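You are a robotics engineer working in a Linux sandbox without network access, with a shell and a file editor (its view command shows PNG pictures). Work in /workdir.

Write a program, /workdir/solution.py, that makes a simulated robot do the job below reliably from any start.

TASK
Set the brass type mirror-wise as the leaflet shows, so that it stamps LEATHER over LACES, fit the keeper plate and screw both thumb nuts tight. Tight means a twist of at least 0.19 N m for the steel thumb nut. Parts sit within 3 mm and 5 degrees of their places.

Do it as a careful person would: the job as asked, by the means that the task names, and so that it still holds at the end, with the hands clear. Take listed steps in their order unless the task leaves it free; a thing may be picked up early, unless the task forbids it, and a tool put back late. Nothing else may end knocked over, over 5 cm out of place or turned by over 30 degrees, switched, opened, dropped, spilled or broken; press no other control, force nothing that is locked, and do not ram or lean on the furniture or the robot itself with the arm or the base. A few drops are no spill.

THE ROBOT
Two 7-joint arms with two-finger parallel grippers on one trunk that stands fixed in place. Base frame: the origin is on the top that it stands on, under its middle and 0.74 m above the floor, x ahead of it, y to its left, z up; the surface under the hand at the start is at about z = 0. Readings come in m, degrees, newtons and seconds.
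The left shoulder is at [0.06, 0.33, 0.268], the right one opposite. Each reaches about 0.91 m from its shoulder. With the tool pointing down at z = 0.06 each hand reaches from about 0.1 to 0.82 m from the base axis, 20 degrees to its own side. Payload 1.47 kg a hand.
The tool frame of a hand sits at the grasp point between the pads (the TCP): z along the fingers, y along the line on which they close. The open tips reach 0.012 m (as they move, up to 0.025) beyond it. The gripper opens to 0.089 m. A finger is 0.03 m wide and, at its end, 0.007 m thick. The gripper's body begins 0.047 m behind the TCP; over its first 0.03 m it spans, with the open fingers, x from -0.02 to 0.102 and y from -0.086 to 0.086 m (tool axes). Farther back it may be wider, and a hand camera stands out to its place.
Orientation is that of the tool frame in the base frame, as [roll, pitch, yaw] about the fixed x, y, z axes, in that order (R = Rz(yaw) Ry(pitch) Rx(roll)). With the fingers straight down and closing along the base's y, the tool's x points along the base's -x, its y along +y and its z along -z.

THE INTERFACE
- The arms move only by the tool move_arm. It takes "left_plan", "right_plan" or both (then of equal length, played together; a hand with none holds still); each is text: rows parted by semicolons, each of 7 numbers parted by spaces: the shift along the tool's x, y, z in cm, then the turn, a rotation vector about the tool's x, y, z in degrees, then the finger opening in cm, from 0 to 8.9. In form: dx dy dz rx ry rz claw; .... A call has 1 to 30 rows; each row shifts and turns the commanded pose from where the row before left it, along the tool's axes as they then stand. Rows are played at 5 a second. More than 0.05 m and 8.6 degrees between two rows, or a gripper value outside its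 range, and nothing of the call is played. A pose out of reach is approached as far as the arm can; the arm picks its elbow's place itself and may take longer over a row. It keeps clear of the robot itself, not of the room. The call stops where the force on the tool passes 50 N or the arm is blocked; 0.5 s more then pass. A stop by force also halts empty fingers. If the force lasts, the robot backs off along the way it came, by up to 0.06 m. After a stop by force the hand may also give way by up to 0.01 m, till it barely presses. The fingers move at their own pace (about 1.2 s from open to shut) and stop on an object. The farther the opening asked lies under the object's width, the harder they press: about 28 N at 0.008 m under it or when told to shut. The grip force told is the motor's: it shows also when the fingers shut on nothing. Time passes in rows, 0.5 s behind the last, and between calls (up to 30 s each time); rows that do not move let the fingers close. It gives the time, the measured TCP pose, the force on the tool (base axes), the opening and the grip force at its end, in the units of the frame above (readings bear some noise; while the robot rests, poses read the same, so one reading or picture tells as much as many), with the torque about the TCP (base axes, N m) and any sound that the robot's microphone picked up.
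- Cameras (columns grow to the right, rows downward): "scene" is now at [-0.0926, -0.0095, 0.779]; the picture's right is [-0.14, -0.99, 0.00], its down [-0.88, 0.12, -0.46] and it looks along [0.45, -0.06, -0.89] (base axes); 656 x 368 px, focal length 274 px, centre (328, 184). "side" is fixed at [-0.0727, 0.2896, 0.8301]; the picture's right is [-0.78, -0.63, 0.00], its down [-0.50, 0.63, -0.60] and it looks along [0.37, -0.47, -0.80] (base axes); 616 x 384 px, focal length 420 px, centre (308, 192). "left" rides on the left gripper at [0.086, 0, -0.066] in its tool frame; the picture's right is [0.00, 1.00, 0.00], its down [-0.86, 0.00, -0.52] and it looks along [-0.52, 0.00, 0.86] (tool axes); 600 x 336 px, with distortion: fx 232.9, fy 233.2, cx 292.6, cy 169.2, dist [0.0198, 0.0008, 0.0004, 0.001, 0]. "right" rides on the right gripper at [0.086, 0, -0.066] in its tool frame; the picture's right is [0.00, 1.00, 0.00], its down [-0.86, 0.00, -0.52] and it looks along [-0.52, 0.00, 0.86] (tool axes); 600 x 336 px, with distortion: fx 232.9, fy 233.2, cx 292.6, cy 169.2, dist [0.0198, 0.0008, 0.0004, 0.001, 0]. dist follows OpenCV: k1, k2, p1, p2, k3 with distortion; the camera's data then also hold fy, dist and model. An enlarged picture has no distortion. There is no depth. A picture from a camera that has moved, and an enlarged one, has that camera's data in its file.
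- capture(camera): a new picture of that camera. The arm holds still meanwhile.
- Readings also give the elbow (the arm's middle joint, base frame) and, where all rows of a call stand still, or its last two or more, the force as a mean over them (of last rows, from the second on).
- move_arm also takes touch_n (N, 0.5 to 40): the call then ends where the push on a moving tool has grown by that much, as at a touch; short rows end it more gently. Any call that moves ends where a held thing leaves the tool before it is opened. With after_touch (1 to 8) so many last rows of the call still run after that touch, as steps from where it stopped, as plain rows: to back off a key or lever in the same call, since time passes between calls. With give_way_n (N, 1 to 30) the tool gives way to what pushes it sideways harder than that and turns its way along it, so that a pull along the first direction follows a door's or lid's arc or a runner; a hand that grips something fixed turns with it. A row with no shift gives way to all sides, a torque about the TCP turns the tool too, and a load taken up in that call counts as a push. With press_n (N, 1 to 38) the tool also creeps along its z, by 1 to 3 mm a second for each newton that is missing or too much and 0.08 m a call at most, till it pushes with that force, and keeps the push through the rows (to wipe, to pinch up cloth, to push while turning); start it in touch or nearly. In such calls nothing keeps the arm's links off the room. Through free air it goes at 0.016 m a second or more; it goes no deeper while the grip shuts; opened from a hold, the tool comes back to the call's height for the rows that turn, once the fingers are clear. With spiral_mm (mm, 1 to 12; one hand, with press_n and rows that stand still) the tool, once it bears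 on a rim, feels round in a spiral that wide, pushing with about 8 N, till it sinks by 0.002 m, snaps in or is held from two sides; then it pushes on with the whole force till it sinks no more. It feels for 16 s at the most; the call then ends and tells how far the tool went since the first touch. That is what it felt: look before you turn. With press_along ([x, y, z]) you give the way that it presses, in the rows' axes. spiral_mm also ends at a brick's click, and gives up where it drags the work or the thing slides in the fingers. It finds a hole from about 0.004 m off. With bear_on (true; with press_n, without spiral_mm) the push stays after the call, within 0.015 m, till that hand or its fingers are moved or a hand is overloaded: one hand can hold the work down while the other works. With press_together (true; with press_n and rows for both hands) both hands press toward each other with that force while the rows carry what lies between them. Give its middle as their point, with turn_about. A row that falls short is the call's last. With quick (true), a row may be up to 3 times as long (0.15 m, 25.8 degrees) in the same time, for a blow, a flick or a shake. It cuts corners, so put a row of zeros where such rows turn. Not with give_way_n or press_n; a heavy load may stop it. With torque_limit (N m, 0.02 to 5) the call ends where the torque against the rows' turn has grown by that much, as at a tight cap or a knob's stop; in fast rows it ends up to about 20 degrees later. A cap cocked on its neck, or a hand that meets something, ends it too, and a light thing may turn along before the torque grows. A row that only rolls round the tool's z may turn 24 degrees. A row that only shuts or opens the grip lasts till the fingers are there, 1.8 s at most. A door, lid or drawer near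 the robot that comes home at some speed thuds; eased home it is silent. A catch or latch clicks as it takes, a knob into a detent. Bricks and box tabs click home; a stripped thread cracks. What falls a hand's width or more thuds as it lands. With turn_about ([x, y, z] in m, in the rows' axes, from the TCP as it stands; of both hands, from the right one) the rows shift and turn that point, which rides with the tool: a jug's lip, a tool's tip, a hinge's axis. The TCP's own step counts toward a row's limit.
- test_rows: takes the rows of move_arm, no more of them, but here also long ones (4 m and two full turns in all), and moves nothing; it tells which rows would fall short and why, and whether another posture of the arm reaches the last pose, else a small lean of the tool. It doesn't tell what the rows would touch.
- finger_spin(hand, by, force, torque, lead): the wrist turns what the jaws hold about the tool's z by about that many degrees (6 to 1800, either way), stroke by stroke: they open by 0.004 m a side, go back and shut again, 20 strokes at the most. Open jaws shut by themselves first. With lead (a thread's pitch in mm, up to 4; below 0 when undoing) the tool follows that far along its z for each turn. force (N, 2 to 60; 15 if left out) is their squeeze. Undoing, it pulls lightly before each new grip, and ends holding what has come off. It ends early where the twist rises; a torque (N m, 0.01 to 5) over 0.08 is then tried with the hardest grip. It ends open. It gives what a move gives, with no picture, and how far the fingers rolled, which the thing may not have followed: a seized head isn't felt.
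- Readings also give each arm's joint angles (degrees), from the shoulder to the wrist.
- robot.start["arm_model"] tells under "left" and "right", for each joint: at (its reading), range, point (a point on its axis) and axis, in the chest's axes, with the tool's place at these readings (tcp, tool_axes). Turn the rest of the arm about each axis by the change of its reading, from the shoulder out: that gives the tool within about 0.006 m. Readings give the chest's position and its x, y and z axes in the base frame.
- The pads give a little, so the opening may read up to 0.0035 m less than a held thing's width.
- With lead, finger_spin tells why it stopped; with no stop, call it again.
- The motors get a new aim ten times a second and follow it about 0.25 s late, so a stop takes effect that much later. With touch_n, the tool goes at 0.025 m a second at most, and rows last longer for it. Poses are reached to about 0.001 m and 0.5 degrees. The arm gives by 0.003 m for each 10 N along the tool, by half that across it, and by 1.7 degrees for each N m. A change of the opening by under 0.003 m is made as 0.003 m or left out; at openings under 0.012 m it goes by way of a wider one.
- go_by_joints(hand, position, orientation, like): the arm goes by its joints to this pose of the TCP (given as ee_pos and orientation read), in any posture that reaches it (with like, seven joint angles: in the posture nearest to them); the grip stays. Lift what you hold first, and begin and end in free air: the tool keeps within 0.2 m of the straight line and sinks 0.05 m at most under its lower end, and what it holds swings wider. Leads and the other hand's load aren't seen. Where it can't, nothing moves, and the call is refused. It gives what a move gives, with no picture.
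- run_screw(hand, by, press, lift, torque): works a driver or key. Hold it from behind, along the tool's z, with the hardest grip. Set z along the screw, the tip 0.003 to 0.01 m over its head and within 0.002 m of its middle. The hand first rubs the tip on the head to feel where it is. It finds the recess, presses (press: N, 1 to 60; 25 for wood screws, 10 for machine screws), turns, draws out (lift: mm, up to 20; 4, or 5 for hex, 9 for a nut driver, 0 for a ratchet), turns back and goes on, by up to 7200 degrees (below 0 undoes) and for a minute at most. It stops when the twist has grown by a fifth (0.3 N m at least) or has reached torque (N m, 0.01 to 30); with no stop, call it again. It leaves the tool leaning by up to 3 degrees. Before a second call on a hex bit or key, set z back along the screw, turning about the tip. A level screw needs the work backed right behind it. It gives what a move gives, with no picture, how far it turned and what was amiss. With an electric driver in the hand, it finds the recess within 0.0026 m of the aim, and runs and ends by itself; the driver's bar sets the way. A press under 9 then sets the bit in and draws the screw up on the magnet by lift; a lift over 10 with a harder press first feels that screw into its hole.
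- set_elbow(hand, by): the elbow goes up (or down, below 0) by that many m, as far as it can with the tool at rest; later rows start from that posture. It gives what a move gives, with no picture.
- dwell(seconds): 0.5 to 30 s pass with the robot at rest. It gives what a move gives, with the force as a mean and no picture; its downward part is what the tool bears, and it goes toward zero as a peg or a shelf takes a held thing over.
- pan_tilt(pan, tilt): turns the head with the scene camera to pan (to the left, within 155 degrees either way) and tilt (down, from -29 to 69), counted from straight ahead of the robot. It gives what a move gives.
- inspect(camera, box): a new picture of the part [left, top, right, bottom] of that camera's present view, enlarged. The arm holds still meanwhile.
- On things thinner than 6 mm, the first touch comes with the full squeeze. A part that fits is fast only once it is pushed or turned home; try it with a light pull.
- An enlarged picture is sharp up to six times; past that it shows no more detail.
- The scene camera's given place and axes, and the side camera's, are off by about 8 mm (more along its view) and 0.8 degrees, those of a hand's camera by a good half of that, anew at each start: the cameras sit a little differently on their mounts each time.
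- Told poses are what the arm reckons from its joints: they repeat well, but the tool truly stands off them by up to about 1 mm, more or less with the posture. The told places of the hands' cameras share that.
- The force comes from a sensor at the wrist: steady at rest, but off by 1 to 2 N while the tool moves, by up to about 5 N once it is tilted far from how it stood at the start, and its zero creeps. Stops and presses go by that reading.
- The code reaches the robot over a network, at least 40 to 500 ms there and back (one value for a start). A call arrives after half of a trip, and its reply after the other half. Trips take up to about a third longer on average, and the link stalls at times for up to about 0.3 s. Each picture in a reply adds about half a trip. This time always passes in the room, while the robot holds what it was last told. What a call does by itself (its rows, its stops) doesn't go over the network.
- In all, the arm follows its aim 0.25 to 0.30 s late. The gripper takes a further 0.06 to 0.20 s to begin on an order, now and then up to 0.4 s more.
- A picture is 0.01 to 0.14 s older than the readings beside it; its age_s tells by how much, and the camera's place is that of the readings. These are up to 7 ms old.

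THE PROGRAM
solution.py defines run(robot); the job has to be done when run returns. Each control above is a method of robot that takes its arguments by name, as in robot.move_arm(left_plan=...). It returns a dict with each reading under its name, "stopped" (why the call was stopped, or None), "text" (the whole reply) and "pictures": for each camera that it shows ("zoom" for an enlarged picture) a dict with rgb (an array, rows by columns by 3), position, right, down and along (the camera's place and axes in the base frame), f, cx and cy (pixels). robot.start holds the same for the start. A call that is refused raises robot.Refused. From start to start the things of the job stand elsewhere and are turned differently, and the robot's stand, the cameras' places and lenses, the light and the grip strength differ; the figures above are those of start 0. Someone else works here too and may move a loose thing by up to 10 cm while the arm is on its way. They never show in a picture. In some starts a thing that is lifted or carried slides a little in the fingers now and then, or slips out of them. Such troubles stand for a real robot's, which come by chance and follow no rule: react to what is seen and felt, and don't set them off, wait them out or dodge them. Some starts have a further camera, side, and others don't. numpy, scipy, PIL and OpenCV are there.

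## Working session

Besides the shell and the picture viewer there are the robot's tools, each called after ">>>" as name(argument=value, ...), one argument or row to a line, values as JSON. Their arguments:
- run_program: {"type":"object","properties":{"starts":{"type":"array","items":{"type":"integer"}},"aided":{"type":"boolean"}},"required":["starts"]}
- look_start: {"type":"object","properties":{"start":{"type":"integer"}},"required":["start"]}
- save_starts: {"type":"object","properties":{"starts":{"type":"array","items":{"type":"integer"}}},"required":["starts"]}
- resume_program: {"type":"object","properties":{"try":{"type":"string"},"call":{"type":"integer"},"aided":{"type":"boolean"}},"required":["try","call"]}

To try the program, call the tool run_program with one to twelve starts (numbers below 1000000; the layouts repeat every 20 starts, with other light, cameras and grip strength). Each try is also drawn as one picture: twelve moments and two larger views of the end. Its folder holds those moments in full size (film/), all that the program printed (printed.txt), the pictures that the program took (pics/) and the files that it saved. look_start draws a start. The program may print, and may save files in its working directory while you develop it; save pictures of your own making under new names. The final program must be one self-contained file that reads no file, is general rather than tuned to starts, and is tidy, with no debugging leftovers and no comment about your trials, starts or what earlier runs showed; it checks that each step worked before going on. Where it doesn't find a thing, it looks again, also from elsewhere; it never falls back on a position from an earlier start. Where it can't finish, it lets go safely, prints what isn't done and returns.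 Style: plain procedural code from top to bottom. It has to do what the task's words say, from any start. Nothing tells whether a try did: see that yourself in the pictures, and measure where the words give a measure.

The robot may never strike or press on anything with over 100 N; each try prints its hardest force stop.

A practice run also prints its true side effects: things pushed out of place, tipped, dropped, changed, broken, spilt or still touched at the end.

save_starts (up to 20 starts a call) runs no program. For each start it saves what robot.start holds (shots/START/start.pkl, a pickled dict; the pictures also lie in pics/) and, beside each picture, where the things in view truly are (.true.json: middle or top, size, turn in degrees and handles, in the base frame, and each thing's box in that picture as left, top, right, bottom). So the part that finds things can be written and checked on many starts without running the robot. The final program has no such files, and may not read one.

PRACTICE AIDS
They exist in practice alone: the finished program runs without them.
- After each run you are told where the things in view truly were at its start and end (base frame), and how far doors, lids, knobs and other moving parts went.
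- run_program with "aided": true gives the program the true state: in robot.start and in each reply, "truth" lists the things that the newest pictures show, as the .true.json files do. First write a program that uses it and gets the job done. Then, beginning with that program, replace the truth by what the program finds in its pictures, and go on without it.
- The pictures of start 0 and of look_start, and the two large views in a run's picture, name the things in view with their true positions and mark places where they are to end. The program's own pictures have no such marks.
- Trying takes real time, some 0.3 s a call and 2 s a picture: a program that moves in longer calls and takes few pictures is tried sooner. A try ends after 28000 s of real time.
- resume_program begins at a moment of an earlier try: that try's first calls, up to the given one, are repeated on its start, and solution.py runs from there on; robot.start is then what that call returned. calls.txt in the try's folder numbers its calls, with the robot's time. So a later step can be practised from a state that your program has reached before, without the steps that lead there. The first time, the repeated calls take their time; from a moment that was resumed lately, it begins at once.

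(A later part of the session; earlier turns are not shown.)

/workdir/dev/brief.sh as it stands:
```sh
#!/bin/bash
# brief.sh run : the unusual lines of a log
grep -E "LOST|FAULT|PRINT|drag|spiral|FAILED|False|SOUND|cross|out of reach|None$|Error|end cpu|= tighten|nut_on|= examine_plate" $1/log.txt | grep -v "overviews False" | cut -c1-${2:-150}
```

```bash
cd /workdir && cat src/1_head.py src/2_geom.py src/3_shapes.py src/4_motion.py
```

```text
"""Sets brass type for LEATHER over LACES, fits the keeper plate and tightens both thumb nuts.

Poses are 4 x 4 matrices in the base frame; lengths are in metres and angles in degrees.
The holder's frame lies in the middle of its top face, with x toward its handle.
The bench's frame is where the holder's was when it was first seen.
A block's frame lies in its middle, with y toward the letter's head and z out of its face.
A nut's faces look alike, but its thread takes one way round only; its z is the way thought to belong on top.
"""
from itertools import product
from operator import itemgetter
from types import SimpleNamespace as Record

import cv2
import numpy as np
from scipy.spatial.transform import Rotation

MM = 0.001
RATING, SUPPORT = itemgetter(0), itemgetter(1)  # of a rated option, and of a fitted pose
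HANDS = ("left", "right")
SIDE = {"left": 1, "right": -1}

BOARD_TOP = 14 * MM
HOLDER_TOP = 30 * MM
SLOT_DEPTH = 8 * MM
STUD_Y = 88 * MM
ROWS = (("LEATHER", 17 * MM, 57.2 * MM), ("LACES", -17 * MM, 41.1 * MM))  # word, x, half length
BLOCK_HALF = np.array([8, 11.5, 12.2]) * MM
PLATE_HALF = np.array([30, 102, 2]) * MM
NUT_HALF = np.array([12.5, 12.5, 5]) * MM
LEAFLET_LEAN = 32

TRAVEL_Z = 0.115
CLOSE_LOOKS = ((0.056, 0.09, 0.105), (0.016, 0, 0.105), (0.056, -0.09, 0.105))
WIDE_LOOKS = ((0.01, 0.06, 0.17), (0.01, -0.06, 0.17))
OPEN = 0.0885
SPINNING_OPENING = 0.033
NUT_TORQUE = 0.28


# ---------------------------------------------------------------- geometry

def pose(position=(0, 0, 0), rotvec=(0, 0, 0)):
    result = np.eye(4)
    result[:3, :3] = cv2.Rodrigues(np.radians(np.array(rotvec, float)))[0]
    result[:3, 3] = position
    return result


def turn(x=0, y=0, z=0):
    return pose(rotvec=(x, y, z))


def rotvec_of(frame):
    return Rotation.from_matrix(frame[:3, :3]).as_rotvec(degrees=True)


def inverse(frame):
    return np.linalg.inv(frame)


def apply(frame, points):
    return np.asarray(points) @ frame[:3, :3].T + frame[:3, 3]


def moved_to(frame, position):
    result = frame.copy()
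    result[:3, 3] = position
    return result


def raised(frame, height):
    return pose((0, 0, height)) @ frame


def unit(vector):
    return vector / np.maximum(np.linalg.norm(vector, axis=-1, keepdims=True), 1e-9)


def heading(vector):
    return np.degrees(np.arctan2(vector[1], vector[0]))


def wrap(angle):
    return (angle + 180) % 360 - 180


def slant(vector):
    """The angle between a unit vector and straight up."""
    return np.degrees(np.arccos(np.clip(vector[2], -1, 1)))


def apart(one, another):
    """The distance and the angle between two poses."""
    step = inverse(one) @ another
    return np.linalg.norm(step[:3, 3]), np.linalg.norm(rotvec_of(step))


def level(frame):
    """The frame turned by the least angle that points its z straight up."""
    axis = unit(np.cross(frame[:3, 2], [0, 0, 1]))
    return moved_to(pose(rotvec=axis * slant(frame[:3, 2])) @ frame, frame[:3, 3])


def tool_down(position, yaw, tilt=0):
    """A tool pose with the fingers down; a positive tilt raises the camera."""
    return pose(position) @ turn(z=yaw) @ turn(y=180) @ turn(y=tilt)


def boxes(*spans):
    """Boxes, as frames and half sizes, from (x0, x1, y0, y1, z0, z1) in mm."""
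    spans = np.array(spans, float).reshape(-1, 3, 2) * MM
    frames = np.tile(np.eye(4), (len(spans), 1, 1))
    frames[:, :3, 3] = spans.mean(axis=2)
    return frames, np.abs(spans[..., 1] - spans[..., 0]) / 2


def corners(solid):
    """For each box, its eight corners."""
    signs = np.array(list(np.ndindex(2, 2, 2))) * 2 - 1
    return np.array([apply(frame, signs * half) for frame, half in zip(*solid)])


def placed(frame, solid):
    return frame @ solid[0], solid[1]


def joined(solids):
    solids = [boxes(), *solids]
    return np.concatenate([s[0] for s in solids]), np.concatenate([s[1] for s in solids])


def clearance(frames, solid, obstacles, enough=0.02):
    """For each pose of a solid, its least gap to the obstacles, by separating axes."""
    moving = np.asarray(frames)[:, None] @ solid[0]
    offset = moving[:, :, None, :3, 3] - obstacles[0][:, :3, 3]
    outside = np.abs(np.einsum("nmoi,oij->nmoj", offset, obstacles[0][:, :3, :3])) - obstacles[1]
    rough = np.linalg.norm(np.maximum(outside, 0), axis=-1) - np.linalg.norm(solid[1], axis=1)[:, None]
    n, m, o = np.nonzero(rough < enough)
    axes = moving[n, m, :3, :3]
    r = axes.transpose(0, 2, 1) @ obstacles[0][o, :3, :3]
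    t = np.einsum("ki,kij->kj", -offset[n, m, o], axes)
    a, b, size = solid[1][m], obstacles[1][o], np.abs(r)
    gap = np.maximum((np.abs(t) - a - np.einsum("kij,kj->ki", size, b)).max(axis=1),
                     (np.abs(np.einsum("ki,kij->kj", t, r)) - b - np.einsum("ki,kij->kj", a, size)).max(axis=1))
    for i, j in np.ndindex(3, 3):
        i1, i2, j1, j2 = (i + 1) % 3, (i + 2) % 3, (j + 1) % 3, (j + 2) % 3
        along = (np.abs(t[:, i2] * r[:, i1, j] - t[:, i1] * r[:, i2, j])
                 - a[:, i1] * size[:, i2, j] - a[:, i2] * size[:, i1, j]
                 - b[:, j1] * size[:, i, j2] - b[:, j2] * size[:, i, j1])
        length = np.hypot(r[:, i1, j], r[:, i2, j])
        gap = np.where(length > 0.05, np.maximum(gap, along / np.maximum(length, 0.05)), gap)
    least = np.full(len(moving), enough)
    np.minimum.at(least, n, gap)
    return least


def hidden(points, eye, solid, shrink=0.0):
    """Tells for each point whether a box stands between it and the eye."""
    frames, halves = solid[0], solid[1] - shrink
    start = np.einsum("oi,oij->oj", eye - frames[:, :3, 3], frames[:, :3, :3])
    way = np.einsum("ni,oij->noj", points - eye, frames[:, :3, :3]) + 1e-12
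    one, other = (-halves - start) / way, (halves - start) / way
    enter, leave = np.minimum(one, other).max(axis=2), np.maximum(one, other).min(axis=2)
    return ((enter < leave) & (enter < 1) & (leave > 0)).any(axis=1)


# ---------------------------------------------------------------- shapes

def edges(corners, step, closed=True, sign=0):
    """Points along a line of corners given in mm, as rows of (point, direction, sign).

    The sign is 1 where the left of the line, seen from above, is the brighter side, else 0.
    """
    corners = np.array(corners, float)
    if closed:
        corners = np.vstack([corners, corners[:1]])
    rows = []
    for start, end in zip(corners, corners[1:]):
        count = max(1, round(np.linalg.norm(end - start) / step))
        for part in (np.arange(count) + 0.5) / count:
            rows.append([*(start + (end - start) * part) * MM, *unit(end - start), sign])
    return np.array(rows)


def rectangle(x0, x1, y0, y1, z):
    return [(x0, y0, z), (x1, y0, z), (x1, y1, z), (x0, y1, z)]


def ring(radius, z, count):
    angles = np.linspace(0, 2 * np.pi, count, endpoint=False)
    zero = np.zeros(count)
    return np.column_stack([radius * MM * np.cos(angles), radius * MM * np.sin(angles), zero + z * MM,
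                            -np.sin(angles), np.cos(angles), zero, zero])


def fingertip(opening):
    """How far the fingers reach past the TCP; their links swing them forward as they close."""
    return np.sqrt(0.055 ** 2 - (opening / 2 - 0.009) ** 2) - 0.0299


def finger_solid(opening):
    gap, tip = opening / 2 / MM, fingertip(opening) / MM
    spans = []
    for s in (-1, 1):
        spans += [(-15.5, 15.5, s * gap, s * (gap + 7), tip - 40, tip),
                  (-12, 12, s * gap, s * (gap + 13.5), tip - 40, tip - 6),
                  (-16, 16, s * gap, s * (gap + 34), tip - 72, tip - 40)]
    return boxes(*spans)


def hand_solid(opening):
    wide = max(62, opening / 2 / MM + 42)
    return joined([finger_solid(opening),
                   boxes((-21, 21, -wide, wide, -77, -47), (-40, 40, -wide, wide, -160, -77),
                         (20, 104, -25, 25, -125, -47), (-52, 52, -52, 52, -300, -160))])


HOLDER_OUTLINE = edges(rectangle(-37.8, 37.8, -104.8, 104.8, 0), 2.5, sign=1)
HOLDER_SLOTS = np.vstack([edges(rectangle(5, 29, -57.2, 57.2, 0), 2.5),
                          edges(rectangle(-29, -5, -41.1, 41.1, 0), 2.5)])
HOLDER_HANDLE = np.vstack([edges([(58, y, -8), (110, y, -8)], 2.5, closed=False) for y in (-7, 7)])
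BOARD_OUTLINE = edges(rectangle(-135, 145, -300, 300, -16), 8)
BOARD_SOLID = boxes((-135, 145, -300, 300, -30, -16))
HOLDER_SOLID = boxes((-38, 38, -105, 105, -16, -8), (-38, -29, -105, 105, -8, 0), (-5, 5, -105, 105, -8, 0),
                     (29, 38, -105, 105, -8, 0), (5, 29, 57, 105, -8, 0), (5, 29, -105, -57, -8, 0),
                     (-29, -5, 41, 105, -8, 0), (-29, -5, -105, -41, -8, 0), (38, 117, -8, 8, -16, 0),
                     (-3, 3, 85, 91, 0, 13), (-3, 3, -91, -85, 0, 13))
RESTS_SOLID = boxes((-134, -66, 55, 65, -16, -8), (-134, -66, -65, -55, -16, -8),
                    (-97.5, -92.5, 157.5, 162.5, -16, -11), (-97.5, -92.5, -162.5, -157.5, -16, -11))
TABLE_SOLID = boxes((-500, 1000, -1000, 1000, -100, 0))
ROBOT_SOLID = boxes((-60, 65, -60, 60, 0, 800), (-10, 130, 260, 400, 0, 330), (-10, 130, -400, -260, 0, 330))

ROOM_SOLID = boxes((-500, 600, 680, 900, 0, 900), (-500, 600, -900, -680, 0, 900), (390, 600, -900, 900, 0, 900),
                   (270, 600, 300, 900, 0, 900), (270, 600, -900, -300, 0, 900))  # the hands keep out of these

LEAFLET_FOOT = edges([(x, y, z) for x, y, z in ((37.5, 210, 60), (0, 210, 0), (0, -210, 0), (37.5, -210, 60))],
                     5, closed=False, sign=1)
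LEAFLET_SOLID = placed(turn(y=LEAFLET_LEAN), boxes((-1, 10, -213, 213, 0, 300)))

BLOCK_SOLID = boxes((-8, 8, -11.5, 11.5, -12.2, -4.4), (-8, 8, -9, 9, -4.4, 9.6), (-6.2, 6.2, -7, 7, 9.6, 12.2))
BLOCK_CORE = boxes((-8, 8, -11.5, 11.5, -11.4, -4.4), (-8, 8, -9, 9, -11.4, 9.6))
BLOCK_PANEL = rectangle(-7.45, 7.45, -7.95, 7.95, 10.6)
BLOCK_PROFILE = [(-11.5, -11.7), (11.5, -11.7), (11.5, -4.4), (9, -4.4), (9, 9.6), (-9, 9.6), (-9, -4.4),
                 (-11.5, -4.4)]
BLOCK_EDGES = np.vstack([edges([(x, y, z) for y, z in BLOCK_PROFILE], 1.5) for x in (-8, 8)]
                        + [edges([(-8, y, z), (8, y, z)], 1.5, closed=False) for y, z in BLOCK_PROFILE])

BRASS_AREA = 600 * MM ** 2  # about what a block shows
LETTER_OUTLINES = {  # the raised, mirrored letters as x,y in tenths of a mm; a bar parts off an inner outline
    "L": "53,68 23,68 23,-45 -53,-45 -53,-68 53,-68",
    "E": "-49,68 -49,45 25,45 25,12 -43,12 -43,-11 25,-11 25,-45 -53,-45 -53,-68 53,-68 53,68",
    "A": "-16,68 -61,-68 -35,-68 -23,-33 23,-33 35,-68 61,-68 16,68 | 0,45 17,-11 -17,-11",
    "T": "61,68 -61,68 -61,45 -15,45 -15,-68 15,-68 15,45 61,45",
    "H": "61,68 31,68 31,14 -31,14 -31,68 -61,68 -61,-68 -31,-68 -31,-10 31,-10 31,-68 61,-68",
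    "R": "-16,68 -28,65 -42,58 -49,51 -54,42 -56,32 -55,19 -52,10 -47,1 -38,-6 -27,-11 -62,-68 -30,-68 0,-16 32,-16 "
         "32,-68 61,-68 61,68 | -26,34 -20,42 -12,45 32,45 32,6 -6,6 -17,9 -23,14 -27,23",
    "C": "-14,68 -28,65 -42,57 -54,46 -60,31 -37,24 -27,38 -15,44 -2,46 10,44 18,40 27,29 32,15 32,-7 28,-25 18,-39 "
         "8,-44 -10,-45 -22,-41 -31,-34 -38,-20 -62,-30 -51,-49 -42,-57 -23,-66 -10,-68 15,-66 27,-62 38,-55 46,-48 "
         "53,-38 58,-25 61,-10 61,7 56,32 51,43 36,58 23,64 6,68",
    "S": "-19,67 -37,62 -50,52 -57,34 -29,31 -24,39 -16,45 -5,48 6,48 16,45 22,42 26,33 24,25 15,19 -34,7 -51,-3 "
         "-59,-13 -61,-26 -60,-37 -55,-49 -47,-57 -38,-62 -26,-66 -13,-68 5,-68 20,-66 33,-63 45,-57 57,-44 62,-31 "
         "34,-27 28,-36 18,-44 -6,-47 -17,-45 -25,-42 -31,-36 -32,-28 -29,-22 -21,-16 26,-4 44,5 52,14 55,25 55,39 "
         "50,50 38,60 16,67",
}
LETTERS = {letter: [np.array([(*map(int, point.split(",")), 122) for point in part.split()]) / 10
                    for part in text.split("|")] for letter, text in LETTER_OUTLINES.items()}
LETTER_EDGES = {letter: np.vstack([edges(part, 0.7, sign=1) for part in parts]) for letter, parts in LETTERS.items()}

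PLATE_SOLID = boxes((-30, -26.8, -102, 102, -2, 2), (-7.2, 7.2, -102, 102, -2, 2), (26.8, 30, -102, 102, -2, 2),
                    (7.2, 26.8, 57.3, 102, -2, 2), (7.2, 26.8, -102, -57.3, -2, 2),
                    (-26.8, -7.2, 41.3, 102, -2, 2), (-26.8, -7.2, -102, -41.3, -2, 2))
PLATE_HULL = boxes((-30, 30, -102, 102, -2, 2))
PLATE_SEAT = pose((0, 0, PLATE_HALF[2]))  # in the holder's frame
PLATE_REST = pose((-0.1, 0, -6 * MM))  # in the bench's frame
PLATE_EDGES = np.vstack([edges(rectangle(-30, 30, -102, 102, 2), 2.5),
                         edges(rectangle(7.2, 26.8, -57.3, 57.3, 2), 2.5),
                         edges(rectangle(-26.8, -7.2, -41.3, 41.3, 2), 2.5),
                         ring(3.6, 2, 16) + [0, STUD_Y, 0, 0, 0, 0, 0],
                         ring(3.6, 2, 16) - [0, STUD_Y, 0, 0, 0, 0, 0]])

NUT_SOLID = joined([placed(turn(z=a), boxes((-12.3, 12.3, -3.3, 3.3, -5, 5))) for a in range(0, 180, 30)])
NUT_CORE = joined([placed(turn(z=a), boxes((-11.3, 11.3, -3, 3, -4.7, 4.7))) for a in range(0, 180, 30)])
NUT_EDGES = np.vstack([ring(11.7, 4.75, 48), ring(11.7, -4.75, 48), ring(3.45, 4.65, 24), ring(3.45, -4.65, 24)])

SOLIDS = {"block": BLOCK_SOLID, "nut": NUT_SOLID, "plate": PLATE_SOLID}
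HULLS = {"block": boxes((-8, 8, -9, 9, -12.2, 12.2)), "nut": boxes((-12, 12, -12, 12, -5, 5)), "plate": PLATE_SOLID}
CORES = {"block": BLOCK_CORE, "nut": NUT_CORE, "plate": None}
COUNTS = {"block": 12, "nut": 2}


# ---------------------------------------------------------------- moving

def tool_pose(reading, hand):
    result = pose(reading[hand + "_ee_pos"])
    result[:3, :3] = Rotation.from_euler("xyz", reading[hand + "_orientation"], degrees=True).as_matrix()
    return result


def other(hand):
    return HANDS[1 - HANDS.index(hand)]


def shoulder(hand):
    return np.array([0.06, 0.33 * SIDE[hand], 0.268])


def posture(hand, tool):
    """The arm's strain (1 at the edge of what is safe) and roughly its joint angles, with the elbow on top."""
    along = tool[:3, 2]
    flange = tool[:3, 3] - 0.247 * along - shoulder(hand)
    forearm = np.array([*unit(flange[:2]), -0.6])
    for _ in range(4):
        offset = unit(forearm - along * (forearm @ along))
        wrist = flange - 0.076 * offset
        out, span = np.hypot(*wrist[:2]), np.linalg.norm(wrist)
        rise = np.arctan2(wrist[2], out) + np.arccos(np.clip((span ** 2 - 0.0347) / (0.5954 * span), -1, 1))
        dip = np.arctan2(wrist[2] - 0.2977 * np.sin(rise), out - 0.2977 * np.cos(rise)) - 0.2225
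        forearm = np.array([*unit(wrist[:2]) * np.cos(dip), np.sin(dip)])
    bend = np.degrees(np.arccos(np.clip(forearm @ along, -1, 1)))
    inward = -SIDE[hand] * heading(wrist)
    elbow_out = -0.2977 * np.cos(rise) * np.sin(np.radians(np.clip(inward + 25, 0, 90)))
    strain = max(abs(span - 0.392) / 0.242, (100 - bend) / 88, (bend - 100) / 50, elbow_out / 0.14)
    return strain, [inward, 80 - np.degrees(rise), 0, 10 + np.degrees(rise - dip), 0, bend,
                    SIDE[hand] * heading(offset @ tool[:3, :3])]


def strain_at(hand, tool):
    """The arm's strain, counting also the roll of its wrist and how near it comes to the other arm's base."""
    strain, joints = posture(hand, tool)
    body = apply(tool, [(0, 0, -0.08), (0, 0, -0.25)])
    room = np.linalg.norm((body - shoulder(other(hand)))[:, :2], axis=1).min()
    return max(strain, abs(joints[6]) / 165, 2 - room / 0.19)


def thing_solid(thing):
    return placed(thing.pose, SOLIDS[thing.kind])


def fixtures(job):
    return joined([TABLE_SOLID, placed(job.bench, joined([BOARD_SOLID, RESTS_SOLID])),
                   placed(job.holder, HOLDER_SOLID)])


def surroundings(job, without=None):
    return joined([fixtures(job)] + [thing_solid(thing) for thing in job.things if thing is not without])


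def obstacles(job, hand, without=None):
    """All that this hand must keep clear of."""
    return joined([surroundings(job, without), ROBOT_SOLID, placed(job.leaflet, LEAFLET_SOLID),
                   placed(job.bench, ROOM_SOLID), placed(park_pose(job, other(hand)), hand_solid(OPEN))])


def park_pose(job, hand):
    return tool_down((0.36, job.bench[1, 3] + 0.52 * SIDE[hand], 0.2), 180)


def swing_and_yaw(tool):
    """Splits a tool's attitude into a lean, as a rotation vector, and a yaw."""
    upright = level(tool @ turn(y=180))
    return rotvec_of(tool @ turn(y=180) @ inverse(upright)), heading(upright[:3, 0])


def between(start, end, laps=0, pivot=None, stride=0.045, swing=7):
    """Poses from start to end, at most a stride and a swing apart: straight, or in an arc about a pivot."""
    (lean0, yaw0), (lean1, yaw1) = swing_and_yaw(start), swing_and_yaw(end)
    spin, sway = wrap(yaw1 - yaw0) + 360 * laps, np.linalg.norm(lean1 - lean0)
    a, b = start[:3, 3], end[:3, 3]
    length = np.linalg.norm(b - a) * (1 if pivot is None else 1.3)
    count = int(np.ceil(max(length / stride, np.hypot(spin, sway) / swing, sway / 20.5, 1)))
    poses = []
    for part in np.arange(1, count + 1) / count:
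        point = a + (b - a) * part
        if pivot is not None:
            radius = (1 - part) * np.hypot(*(a - pivot)[:2]) + part * np.hypot(*(b - pivot)[:2])
            point[:2] = pivot[:2] + radius * unit((point - pivot)[:2])
        poses.append(pose(point, lean0 + (lean1 - lean0) * part) @ tool_down((0, 0, 0), yaw0 + spin * part))
    return poses


def play(job, hand, poses, opening=None, **options):
    """Moves a hand through poses. Returns why it stopped early, or None."""
    arm = job.arms[hand]
    arm.opening = arm.opening if opening is None else opening
    for first in range(0, len(poses), 30):
        chain = [arm.aim] + poses[first:first + 30]
        steps = [inverse(a) @ b for a, b in zip(chain, chain[1:])]
        rows = [[*step[:3, 3] * 100, *rotvec_of(step), arm.opening * 100] for step in steps]
        plan = ";".join(" ".join(f"{value:.4f}" for value in row) for row in rows)
        job.reading = job.robot.move_arm(**{hand + "_plan": plan}, **options)
        stopped = job.reading["stopped"] or ("out of reach" if "out of reach" in job.reading["text"] else None)
        arm.aim = tool_pose(job.reading, hand) if stopped or "press_n" in options else chain[-1]
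        if stopped:
            return stopped
    return None


def slide(job, hand, goal, stride=0.045, rest=0, opening=None, **options):
    """Moves a hand straight to a goal nearby, and rests there for some rows."""
    return play(job, hand, between(job.arms[hand].aim, goal, stride=stride) + [goal] * rest, opening, **options)


def settle(job, hand, goal):
    """Brings a hand that is in free air, and near its goal, exactly there."""
    for _ in range(3):
        job.arms[hand].aim = tool_pose(job.reading, hand)
        distance, angle = apart(job.arms[hand].aim, goal)
        if distance < 0.3 * MM and angle < 0.3:
            break
        stopped = slide(job, hand, goal, stride=0.01, rest=1)
        if stopped:
            return stopped
    return None


def set_grip(job, hand, opening):
    play(job, hand, [job.arms[hand].aim] * 2, opening)
    return job.reading[hand + "_grip_width"]


def hop(job, hand, goals):
    """Goes to poses in free air by the joints, which keeps the elbow on top. Returns why it stopped early."""
    for goal in goals:
        try:
            job.reading = job.robot.go_by_joints(
                hand=hand, position=goal[:3, 3].tolist(), like=[float(angle) for angle in posture(hand, goal)[1]],
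                orientation=Rotation.from_matrix(goal[:3, :3]).as_euler("xyz", degrees=True).tolist())
            job.arms[hand].aim, stopped = tool_pose(job.reading, hand), job.reading["stopped"]
        except job.robot.Refused:  # near the other arm, only rows are allowed
            stopped = slide(job, hand, goal)
        if stopped:
            return stopped
    return None


def route(job, hand, start, end, solid):
    """Short hops on a safe way between two poses at travelling height, or None if there is no such way."""
    avoid = obstacles(job, hand)
    room = min(clearance([start, end], solid, avoid).min() - MM, 0.012)
    limit = max(1.03, posture(hand, start)[0] + 0.05, posture(hand, end)[0] + 0.02)
    roll = job.reading[hand + "_joint angles"][6]
    via = tool_down((0.36, 0.1 * SIDE[hand], 0.14), 180 + heading((0.3, -0.23 * SIDE[hand])))
    ways = [[(start, end, laps, pivot)] for pivot in (None, shoulder(hand)) for laps in (0, -1, 1)]
    backed = [pose((-0.07, 0, 0.02)) @ tool for tool in (start, end)]  # away from the leaflet
    ways += [[(start, backed[0]), (*backed, laps), (backed[1], end)] for laps in (0, -1, 1)]
    for out, back in product((0, -1, 1), repeat=2):
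        ways += [[(start, via, out), (via, end, back)],
                 [(start, backed[0]), (backed[0], via, out), (via, backed[1], back), (backed[1], end)]]
    for legs in ways:
        steps = [step for leg in legs for step in between(*leg, stride=0.02)]
        strains, joints = zip(*(posture(hand, step) for step in steps))
        rolls = np.unwrap([roll] + [angles[6] for angles in joints], period=360)
        wound_up = np.abs(rolls[1:]).max() > max(178, abs(rolls[1]))
        if max(strains) <= limit and not wound_up and clearance(steps, solid, avoid).min() > room:
            return [step for leg in legs for step in between(*leg, stride=0.12, swing=100)]
    return None


def at_travel_height(tool):
    """The tool raised clear of the work; more so if it leans, as moves by the joints then sag on the way."""
    return raised(tool, max(0, TRAVEL_Z + 0.6 * MM * slant(-tool[:3, 2]) - tool[2, 3]))


def cross(job, hand, goal, opening=None):
    """Lifts a hand and its load, carries them across and lowers them to a goal. Returns why it stopped early."""
    arm = job.arms[hand]
    arm.parked, arm.aim = False, tool_pose(job.reading, hand)
    opening = arm.opening if opening is None else opening
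    solid = hand_solid(min(opening, arm.opening))
    if arm.load is not None:
        solid = joined([hand_solid(arm.grip.width), placed(arm.grip.held, SOLIDS[arm.load.kind])])
        direct = between(arm.aim, goal, stride=0.02)
        if len(direct) < 7 and clearance(direct, solid, obstacles(job, hand)).min() > 0.012:
            return slide(job, hand, goal, stride=0.02, rest=2)
    start, end = at_travel_height(arm.aim), at_travel_height(goal)
    hops = route(job, hand, start, end, solid)
    stopped = "no safe way" if hops is None else None
    if not stopped and (apart(arm.aim, start)[0] > 5 * MM or opening < arm.opening):
        stopped = slide(job, hand, start, opening=min(opening, arm.opening))
    stopped = stopped or hop(job, hand, hops) or slide(job, hand, goal, stride=0.02, rest=2, opening=opening)
    if stopped:
        arm.setbacks += [goal] * (5 if hops is None else 1)
    return stopped


def park(job, hand):
    if not job.arms[hand].parked and all(cross(job, hand, park_pose(job, hand)) for _ in range(3)):
        raise RuntimeError(f"the {hand} hand cannot get out of the way")
    job.arms[hand].parked = True


def travel(job, hand, goal, opening=None):
    """Takes a hand to a goal while the other one is parked. Returns why it stopped early."""
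    park(job, other(hand))
    return cross(job, hand, goal, opening)
```

```bash
cd /workdir && bash dev/brief.sh runs/033_start287 | tail -n +61 | head -90
```

```text
2948.7 c1683  = examine [300.2 -10.8] -> None
3067.2 c1717    sits False R None like 0.00 sup 0.93 [-0.4  0.1 -0. ] [0.  0.1 0.2]
3078.8 c1726    sits False R None like 0.00 sup 0.00 [0. 0. 0.] [ 0. -0.  0.]
3139.5 c1764    FAULT drop block u 1.00 [ -24.7 -138.4   47.1]
3144.1 c1767    = cross it left the tool
3144.1 c1767    LOST block [290.5 -89.9  58.3]
3163.9 c1783= examine_plate plate None [200.6  64.   23.7] tilt1 yaw-0.2 s0.94
3347.5 c1881  = insert FAILED
3357.7 c1885    FAULT drop block u 0.98 [ -17.5 -133.4   85. ]
3362.2 c1888    = cross it left the tool
3362.2 c1888    LOST block [284.6 -81.3  87. ]
3382.1 c1902  = examine_plate plate None [200.7  64.1  23.8] tilt1 yaw-0.2 s0.91
3456.2 c1949    sits False R None like 0.00 sup 0.81 [-0.2  0.1  0. ] [-0.  -0.   0.4]
3467.9 c1958    sits False R None like 0.00 sup 0.00 [ 0. -0.  0.] [0. 0. 0.]
3552.8 c2011      FAULT drop block u 0.31 [ -43.1 -156.3   85. ]
3557.6 c2014      = cross it left the tool
3557.6 c2014      LOST block [ 237.6 -102.   100.1]
3598.1 c2041= examine_plate plate None [200.6  64.3  23.5] tilt2 yaw-0.2 s0.94
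3637.0 c2063= examine [ 237.6 -102. ] -> None
3776.3 c2145    move left {'press_n': 6, 'spiral_mm': 3} err [ 1.2  0.4 -8.5] F [1.1 0.2 1.7] w18.0 stopped in row 3 (left hand): it sank and bears ag
3814.6 c2172    sits False R None like 0.00 sup 1.00 [-0.4  0.  -0. ] [-0.  -0.   0.2]
3827.9 c2181    sits False R None like 0.00 sup 0.00 [ 0.  0. -0.] [ 0. -0.  0.]
4002.3 c2291  sits False R None like 0.00 sup 0.91 [-0.6  0.1 -0. ] [0.  0.1 0.1]
4014.5 c2300  sits False R None like 0.00 sup 0.00 [0. 0. 0.] [-0.  0.  0.]
4070.3 c2333  FAULT drop plate u 1.00 [-57.3  40.1  53.9]
4075.0 c2336  = cross it left the tool
4075.0 c2336  LOST plate [243.6 104.1  67. ]
4075.0 c2336= lower_plate False
4084.8 c2343= examine_plate plate None [243.5 103.7  27.9] tilt8 yaw-0.4 s0.95
4115.6 c2355FAULT drop plate u 0.93 [-101.1   89.9   52.3]
4120.2 c2358= cross it left the tool
4120.2 c2358LOST plate [199.7  71.4  62.9]
4129.2 c2366= examine_plate plate None [200.2  73.7  22.9] tilt1 yaw0.1 s0.97
4155.8 c2381  sits False R None like 0.00 sup 0.93 [-0.5  0.1  0. ] [-0.  -0.1 -0.3]
4168.7 c2390  sits False R None like 0.00 sup 0.00 [ 0. -0. -0.] [ 0. -0. -0.]
4227.6 c2428= examine_plate plate None [300.7  64.9  32. ] tilt0 yaw-0.3 s0.95
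4252.2 c2444  sits False R None like 0.00 sup 1.00 [-0.7 -0.   0. ] [ 0.   0.1 -0.2]
4265.1 c2453  sits False R None like 0.00 sup 0.00 [ 0. -0.  0.] [ 0. -0.  0.]
4309.9 c2480  FAULT drop nut u 0.80 [  -1.9 -125.6   85. ]
4314.5 c2483  = cross it left the tool
4314.5 c2483  LOST nut [297.8 -62.7  92.3]
4314.5 c2483= start_nut False
4338.6 c2501= nut_on_stud None
4409.7 c2534  FAULT drop nut u 0.13 [ -14.  -125.2   85. ]
4414.2 c2537  = cross it left the tool
4414.2 c2537  LOST nut [285.9 -62.   91.7]
4414.2 c2537= start_nut False
4437.5 c2555= nut_on_stud None
4504.2 c2586  FAULT drop nut u 0.98 [ -1.6 -72.7  85. ]
4508.8 c2589  = cross it left the tool
4508.8 c2589  LOST nut [298.9  -9.6  92.8]
4508.8 c2589= start_nut False
4532.5 c2605= nut_on_stud None
4663.7 c2672  = cross stopped in row 1 (left hand): the held thing left the tool; the commanded pose is now the measured one
4663.7 c2672  LOST nut [305.4 -85.8  92.6]
4663.7 c2672= start_nut False
4665.0 c2673= cross stopped (left hand): the held thing left the tool; the commanded pose is now the measured one
4695.5 c2693= nut_on_stud None
4786.5 c2740    move left {'press_n': 6, 'spiral_mm': 3} err [ 0.4  1.  -2.9] F [1.8 0.7 0.6] w23.1 stopped in row 3 (left hand): it sank and bears ag
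5005.1 c2765= tighten tight
5025.4 c2781= nut_on_stud nut None [298.3 -25.4  39.2] tilt0 yaw-0.0 s0.89
5122.4 c2838= start_nut False
5274.6 c2919    LOST nut [396.5 211.1  65.7]
5274.6 c2919  = pick False w16.3
5287.9 c2930= nut_on_stud None
5641.3 c3033= tighten tight
5654.9 c3043= nut_on_stud nut None [299.3 151.3  38.6] tilt2 yaw-0.0 s0.85
5654.9 c3043PRINT The type is set, the keeper plate is on and both thumb nuts are tight.
5664.9 c3049end cpu 1307 elbow -0.49 peak MB 223
```

```bash
cd /workdir && cat src/5_vision.py src/6_setup.py
```

```text
# ---------------------------------------------------------------- seeing

def camera_pose(picture):
    result = pose(picture["position"])
    axes = np.column_stack([picture["right"], picture["down"], picture["along"]])
    result[:3, :3] = Rotation.from_matrix(axes).as_matrix()
    return result


def make_view(picture, correction):
    """An enlarged picture with its camera's corrected pose."""
    rgb = picture["rgb"].astype(np.float32)
    return Record(pose=camera_pose(picture) @ correction, focal=picture["f"],
                  centre=np.array([picture["cx"], picture["cy"]]), rgb=cv2.GaussianBlur(rgb, (0, 0), 0.8),
                  screens=boxes(), tool=None, hand=None)


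def project(view, points):
    local = (points - view.pose[:3, 3]) @ view.pose[:3, :3]
    return local[..., :2] / np.maximum(local[..., 2:], 1e-3) * view.focal + view.centre


def sample(image, pixels):
    pixels = pixels.astype(np.float32)
    return cv2.remap(image, pixels[..., 0], pixels[..., 1], cv2.INTER_LINEAR, borderMode=cv2.BORDER_REPLICATE)


def in_picture(view, pixels, margin=2):
    height, width = view.rgb.shape[:2]
    return ((pixels >= margin) & (pixels < [width - 1 - margin, height - 1 - margin])).all(axis=-1)


def enlarge(job, camera, at, correction, target, span):
    """A view of a target that shows a given span across, from a camera that stands at a pose."""
    lens = job.lenses[camera]
    size = np.array(lens["rgb"].shape[1::-1])
    local = apply(inverse(at), target)
    middle = local[:2] / local[2] * lens["f"] + [lens["cx"], lens["cy"]]
    half = size / 2 * np.clip(span * lens["f"] / local[2] / size[0], 1 / 6, 0.98)
    middle = np.clip(middle, half, size - half)
    box = [int(round(value)) for value in (*(middle - half), *(middle + half))]
    return make_view(job.robot.inspect(camera=camera, box=box)["pictures"]["zoom"], correction)


def hand_view(job, hand, target, span):
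    arm = job.arms[hand]
    view = enlarge(job, hand, arm.aim @ arm.mount @ arm.correction, arm.correction, target, span)
    view.hand, view.tool = hand, view.pose @ inverse(arm.mount @ arm.correction)
    view.screens = placed(view.tool, finger_solid(job.reading[hand + "_grip_width"]))
    return view


def scene_view(job, target, span):
    return enlarge(job, "scene", job.head @ job.head_correction, job.head_correction, target, span)


def from_above(view, grid):
    """A view's colours at a grid of points, and which of those points it shows."""
    pixels = project(view, grid)
    shown = in_picture(view, pixels)
    spacing = np.linalg.norm(pixels[1:, 1:] - pixels[:-1, :-1], axis=-1)[shown[1:, 1:]] / 2 ** 0.5
    shrink = np.median(spacing) if len(spacing) else 0
    image = cv2.GaussianBlur(view.rgb, (0, 0), 0.4 * shrink) if shrink > 1.5 else view.rgb
    return sample(image, pixels), shown


def ground_grid(middle, reach, cell, height):
    x, y = (middle[k] + cell * np.arange(-round(reach[k] / cell), round(reach[k] / cell) + 1) for k in (0, 1))
    return np.stack([*np.meshgrid(x, y), np.full((len(y), len(x)), height)], axis=-1)


def edge_field(colours):
    """The edges of an image as two channels: their strength times cosine and sine of twice their angle."""
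    logs = np.log(colours + 25)
    dx, dy = cv2.Sobel(logs, -1, 1, 0, scale=1 / 8), cv2.Sobel(logs, -1, 0, 1, scale=1 / 8)
    field = np.stack([(dy ** 2 - dx ** 2).mean(axis=2), (-2 * dx * dy).mean(axis=2)], axis=-1)
    return cv2.GaussianBlur(field / (np.linalg.norm(field, axis=2, keepdims=True) + 0.05 ** 2), (0, 0), 0.8)


def on_ground(points, eye, height):
    """Where points appear on a level plane, seen from the eye."""
    return eye[:2] + (points[:, :2] - eye[:2]) * (height - eye[2]) / (points[:, 2:] - eye[2])


def seen_edges(model, core, frame, eye):
    if core is None:
        return model
    return model[~hidden(model[:, :3], apply(inverse(frame), eye), core, 0.3 * MM)]


def match(views, model, core, guesses, reach, cell, tint=None):
    """Slides each guessed pose over the ground and scores how well the views show the model's edges there.

    The guesses share their x and y. A tint gives, for a view and the colours on a grid, how much each
    point looks like the thing, and for a pose the polygons that should look so and those that shouldn't.
    Returns for each guess a map of scores, and the grid of shifts that belongs to the maps.
    """
    middle = guesses[0][:3, 3]
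    height = np.mean([guess[2, 3] for guess in guesses])
    pad = int((np.linalg.norm(model[:, :3], axis=1).max() * 1.3 + 0.006) / cell)
    grid = ground_grid(middle, np.round(np.divide(reach, cell)) * cell + pad * cell, cell, height)
    scores = [0] * len(guesses)
    for view in views:
        eye = view.pose[:3, 3]
        colours, shown = from_above(view, grid)
        shown &= ~hidden(grid.reshape(-1, 3), eye, view.screens, -2 * MM).reshape(shown.shape)
        looks = np.zeros(shown.shape) if tint is None else tint[0](view, colours)
        field = (np.dstack([edge_field(colours), looks]) * shown[..., None]).astype(np.float32)
        for k, guess in enumerate(guesses):
            part = seen_edges(model, core, guess, eye)
            spots = on_ground(apply(guess, part[:, :3]), eye, height)
            ahead = on_ground(apply(guess, part[:, :3] + part[:, 3:6] * MM), eye, height) - spots
            angle = 2 * np.arctan2(ahead[:, 1], ahead[:, 0])
            weight = np.minimum(np.linalg.norm(ahead, axis=1) / MM, 1)
            column, row = np.clip(np.round((spots - middle[:2]) / cell).astype(int) + pad, 0, 2 * pad).T
            stamp = np.zeros((2 * pad + 1, 2 * pad + 1, 3), np.float32)
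            np.add.at(stamp, (row, column), np.column_stack([np.cos(angle), np.sin(angle), 0 * angle])
                      * (weight / weight.sum())[:, None])
            if tint is not None:
                stamp[..., 2] = tint[1](guess, eye, lambda p: (on_ground(p, eye, height) - middle[:2]) / cell + pad,
                                        stamp.shape[:2])
            scores[k] = scores[k] + cv2.matchTemplate(field, stamp, cv2.TM_CCORR) / len(views)
    return scores, (grid[pad:-pad, pad:-pad] - middle) * [1, 1, 0]


def best_matches(views, model, core, guesses, reach, cell, tint=None, taken=()):
    """Each guess at its best shift that keeps it off the places taken, as (score, pose), the best first."""
    scores, shifts = match(views, model, core, guesses, reach, cell, tint)
    found = []
    for score, guess in zip(scores, guesses):
        for place in taken:
            score[np.linalg.norm(guess[:3, 3] + shifts - place, axis=-1) < 9.5 * MM] = -1
        found.append((float(score.max()), pose(shifts.reshape(-1, 3)[score.argmax()]) @ guess))
    return sorted(found, key=RATING, reverse=True)


def find_edges(view, frame, part, reach):
    """Looks across each projected edge for the picture's edge. Returns its pixels, normals and what was found."""
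    points = apply(frame, part[:, :3])
    pixels = project(view, points)
    along = unit(project(view, points + part[:, 3:6] @ frame[:3, :3].T * 0.1 * MM) - pixels)
    across = along[:, ::-1] * [1, -1]
    reach = max(2.0, reach * view.focal / np.median((points - view.pose[:3, 3]) @ view.pose[:3, 2]))
    steps = np.linspace(-reach - 1, reach + 1, int(min(4 * reach, 120)) // 2 * 2 + 5)
    profile = sum(sample(view.rgb, (pixels + k * along)[:, None] + across[:, None] * steps[:, None])
                  for k in (-1.5, 0, 1.5)) / 3
    slope = (profile[:, 2:] - profile[:, :-2]) / (steps[2] - steps[0])
    strength = np.where(part[:, 6:] == 0, np.sqrt((slope ** 2).mean(axis=2)), slope.mean(axis=2) * part[:, 6:])
    contrast = strength / (profile[:, 1:-1].mean(axis=2) + 25)
    left, mid, right = strength[:, :-2], strength[:, 1:-1], strength[:, 2:]
    worth = ((mid >= left) & (mid > right)) * np.minimum(contrast[:, 1:-1], 0.1) * (1.5 - (steps[2:-2] / reach) ** 2)
    pick = (np.arange(len(part)), worth.argmax(axis=1))
    offset = steps[2:-2][pick[1]] + (steps[1] - steps[0]) * np.clip(
        (left - right)[pick] / np.minimum(2 * (left - 2 * mid + right)[pick], -1e-6), -0.5, 0.5)
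    found = (worth[pick] > 0) & (contrast[:, 1:-1][pick] > 0.018)
    return pixels + across * offset[:, None], across, found


def fit_edges(views, model, core, place, spread, reaches, screens=None):
    """Fits numbers, each near zero within its spread, so that place(numbers, view) puts the model on its edges.

    Returns the numbers and the share of the edges in sight that the pictures bear out.
    """
    numbers = np.zeros(len(spread))
    for reach in reaches:
        sightings, count = [], 0
        for view in views:
            frame, eye = place(numbers, view), view.pose[:3, 3]
            part = seen_edges(model, core, frame, eye)
            points = apply(frame, part[:, :3])
            free = in_picture(view, project(view, points), 4) & ~hidden(points, eye, view.screens, -0.5 * MM)
            if screens is not None:
                free &= ~hidden(points, eye, screens, 0.7 * MM)
            if free.sum() > 2:
                pixels, across, found = find_edges(view, frame, part[free], reach)
                scale = np.median((points[free] - eye) @ view.pose[:3, 2]) / view.focal
                sightings.append((view, part[free][found], pixels[found], across[found] * scale))
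                count += free.sum()
        if sum(len(sighting[1]) for sighting in sightings) < 10:
            return numbers, 0.0

        def misses(values):
            return np.concatenate([((project(v, apply(place(values, v), part[:, :3])) - pixels) * across).sum(axis=1)
                                   for v, part, pixels, across in sightings])

        miss = misses(numbers)
        slopes = np.column_stack([(misses(numbers + step) - miss) / 1e-3 for step in np.diag(spread) * 1e-3])
        change = np.zeros(len(spread))
        for _ in range(6):
            weight = 1 / (1 + ((miss + slopes @ change) / (reach / 3)) ** 2) ** 2 / (reach / 1.5) ** 2
            change = -np.linalg.solve((slopes.T * weight) @ slopes + np.eye(len(spread)),
                                      (slopes.T * weight) @ miss + numbers / spread)
        numbers = numbers + change * spread
    return numbers, float((np.abs(miss + slopes @ change) < reach / 2).sum() / count)


def fit_pose(views, model, core, guess, spread, reaches, screens=None):
    """Refines a pose. The spread is in mm along and in degrees about the base's axes; reaches are in mm.

    Each of several views may be off by a little of its own.
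    """
    def place(numbers, view=None):
        frame = moved_to(pose(rotvec=numbers[3:6]) @ guess, guess[:3, 3] + numbers[:3] * MM)
        for k, own in enumerate(numbers[6:].reshape(-1, 2)):
            if views[k] is view:
                frame[:3, 3] += view.pose[:3, :2] @ own * MM
        return frame

    spread = np.array([*spread, *[0.25] * 2 * len(views) * (len(views) > 1)], float)
    numbers, support = fit_edges(views, model, core, place, spread, np.array(reaches) * MM, screens)
    return place(numbers), support


# ---------------------------------------------------------------- finding the work

def new_job(robot):
    """The record of all that is known."""
    job = Record(robot=robot, reading=robot.start, arms={}, things=[], places=type_places(), lost_at=None,
                 holder=None, holder_in_doubt=False, bench=None, leaflet=None,
                 head=None, head_correction=np.eye(4), lenses=robot.start["pictures"])
    for hand in HANDS:
        aim = tool_pose(robot.start, hand)
        job.arms[hand] = Record(aim=aim, opening=OPEN, parked=False, load=None, grip=None, holder=None, setbacks=[],
                                mount=inverse(aim) @ camera_pose(robot.start["pictures"][hand]), correction=np.eye(4))
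    return job


def aim_head(job, target):
    way = np.subtract(target, job.lenses["scene"]["position"])
    job.robot.pan_tilt(pan=float(heading(way)), tilt=float(min(slant(unit(way)) - 90, 68)))
    job.head = camera_pose(job.robot.capture(camera="scene")["pictures"]["scene"])


def find_holder(job):
    """Finds the holder and its board with the head camera."""
    model = np.vstack([HOLDER_OUTLINE, HOLDER_SLOTS, HOLDER_HANDLE])
    for target in ((0.35, 0, HOLDER_TOP), (0.35, 0.2, HOLDER_TOP), (0.35, -0.2, HOLDER_TOP)):
        aim_head(job, target)
        view = scene_view(job, target, 1.05)
        guesses = [pose(target, (0, 0, yaw)) for yaw in range(-30, 31, 2)]
        for _, guess in best_matches([view], model, None, guesses, (0.15, 0.2), 2 * MM)[:3]:
            holder, support = fit_pose([view], np.vstack([HOLDER_OUTLINE, BOARD_OUTLINE]), None, guess,
                                       (10, 10, 15, 1, 1, 2), (8, 8, 5, 3, 2))
            if support > 0.6:
                job.holder = job.bench = moved_to(level(holder), (*holder[:2, 3], HOLDER_TOP))
                return view, holder
    raise RuntimeError("the type holder is not in sight")


def correct_head(job, view, holder_seen):
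    """Corrects the head camera's pose so that it shows the holder where it is known to be."""
    truer = job.holder @ inverse(holder_seen) @ view.pose
    job.head_correction = job.head_correction @ inverse(view.pose) @ truer
    view.pose = truer
    return job.holder


def find_leaflet(job):
    """Finds the foot of the leaflet, which stands behind the board and is in the hands' way."""
    for span in (0.9, 1.2):
        middle = apply(job.holder, (0.23, 0, -HOLDER_TOP))
        view = scene_view(job, middle, span)
        guesses = [moved_to(job.holder, middle) @ turn(z=yaw) for yaw in range(-16, 17)]
        fits = [fit_pose([view], LEAFLET_FOOT, None, guess, (10, 10, 0.1, 0.1, 0.1, 2), (12, 8, 4, 2))
                for _, guess in best_matches([view], LEAFLET_FOOT, None, guesses, (0.07, 0.12), 2 * MM)[:3]]
        leaflet, support = max(fits, key=SUPPORT)
        if support > 0.6:
            job.leaflet = leaflet
            return
    raise RuntimeError("the leaflet is not in sight")


def fit_mount(views, holder):
    """The camera's correction and the holder's pose that explain views of it from all round, and their support."""
    model = np.vstack([HOLDER_OUTLINE, HOLDER_SLOTS, HOLDER_HANDLE])
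    guesses = [holder @ turn(z=yaw) for yaw in range(-4, 5)]
    seen = []
    for view in views:
        _, guess = best_matches([view], model, None, guesses, (0.03, 0.03), 2 * MM)[0]
        seen.append(fit_pose([view], HOLDER_OUTLINE, None, guess, (10, 10, 12, 0.6, 0.6, 2), (10, 8, 5, 3, 2))[0])
    middle = np.array([*np.mean([frame[:2, 3] for frame in seen], axis=0), HOLDER_TOP])
    holder = pose(middle, (0, 0, np.median([heading(frame[:3, 0]) for frame in seen])))
    offset = np.mean([(middle - frame[:3, 3]) @ view.pose[:3, :3] for frame, view in zip(seen, views)], axis=0)

    def split(numbers):
        return pose(offset + numbers[6:9] * MM, numbers[9:]), holder @ pose(numbers[:3] * MM, numbers[3:6])

    def place(numbers, view):
        correction, frame = split(numbers)
        return view.pose @ inverse(view.pose @ correction) @ frame

    spread = np.array([10, 10, 0.01, 0.1, 0.1, 2, 6, 6, 10, 1, 1, 1])
    numbers, support = fit_edges(views, HOLDER_OUTLINE, None, place, spread, np.array([6, 6, 4, 2, 1, 1]) * MM)
    return *split(numbers), support


def calibrate(job, hand):
    """Finds how the hand's camera truly sits, and the holder's pose. Tells whether that worked."""
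    arm = job.arms[hand]
    bearing = heading(job.holder[:3, 3] - shoulder(hand))
    views = []
    for yaw in (40, 130, 220, 310):
        for tilt, centred, height in ((15, arm.mount[:3, 3], 0.175), (0, (0, 0, 0), 0.085)):
            attitude = tool_down((0, 0, 0), bearing + yaw * SIDE[hand], tilt)
            goal = moved_to(attitude, apply(job.holder, (0, 0, height)) - apply(attitude, centred))
            if not travel(job, hand, goal, OPEN):
                views.append(hand_view(job, hand, job.holder[:3, 3], 0.32))
    if len(views) < 6:
        return False
    correction, holder, support = fit_mount(views, job.holder)
    if support > 0.7:
        arm.correction, arm.holder = arm.correction @ correction, holder
        job.holder = job.bench = level(holder)
    return support > 0.7


def set_up(job):
    for hand in HANDS:
        aside = tool_down((0.38, 0.4 * SIDE[hand], 0.22), 120 * SIDE[hand])
        if hop(job, hand, between(job.arms[hand].aim, aside, stride=0.2, swing=100)):
            raise RuntimeError(f"the {hand} hand cannot get out of the way")
    view, seen = find_holder(job)
    seen = correct_head(job, view, seen)
    find_leaflet(job)
    for hand in HANDS:
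        if not (calibrate(job, hand) or calibrate(job, hand)):
            raise RuntimeError(f"the {hand} camera does not make out the holder")
    job.leaflet = job.holder @ inverse(seen) @ job.leaflet
    correct_head(job, view, seen)
```

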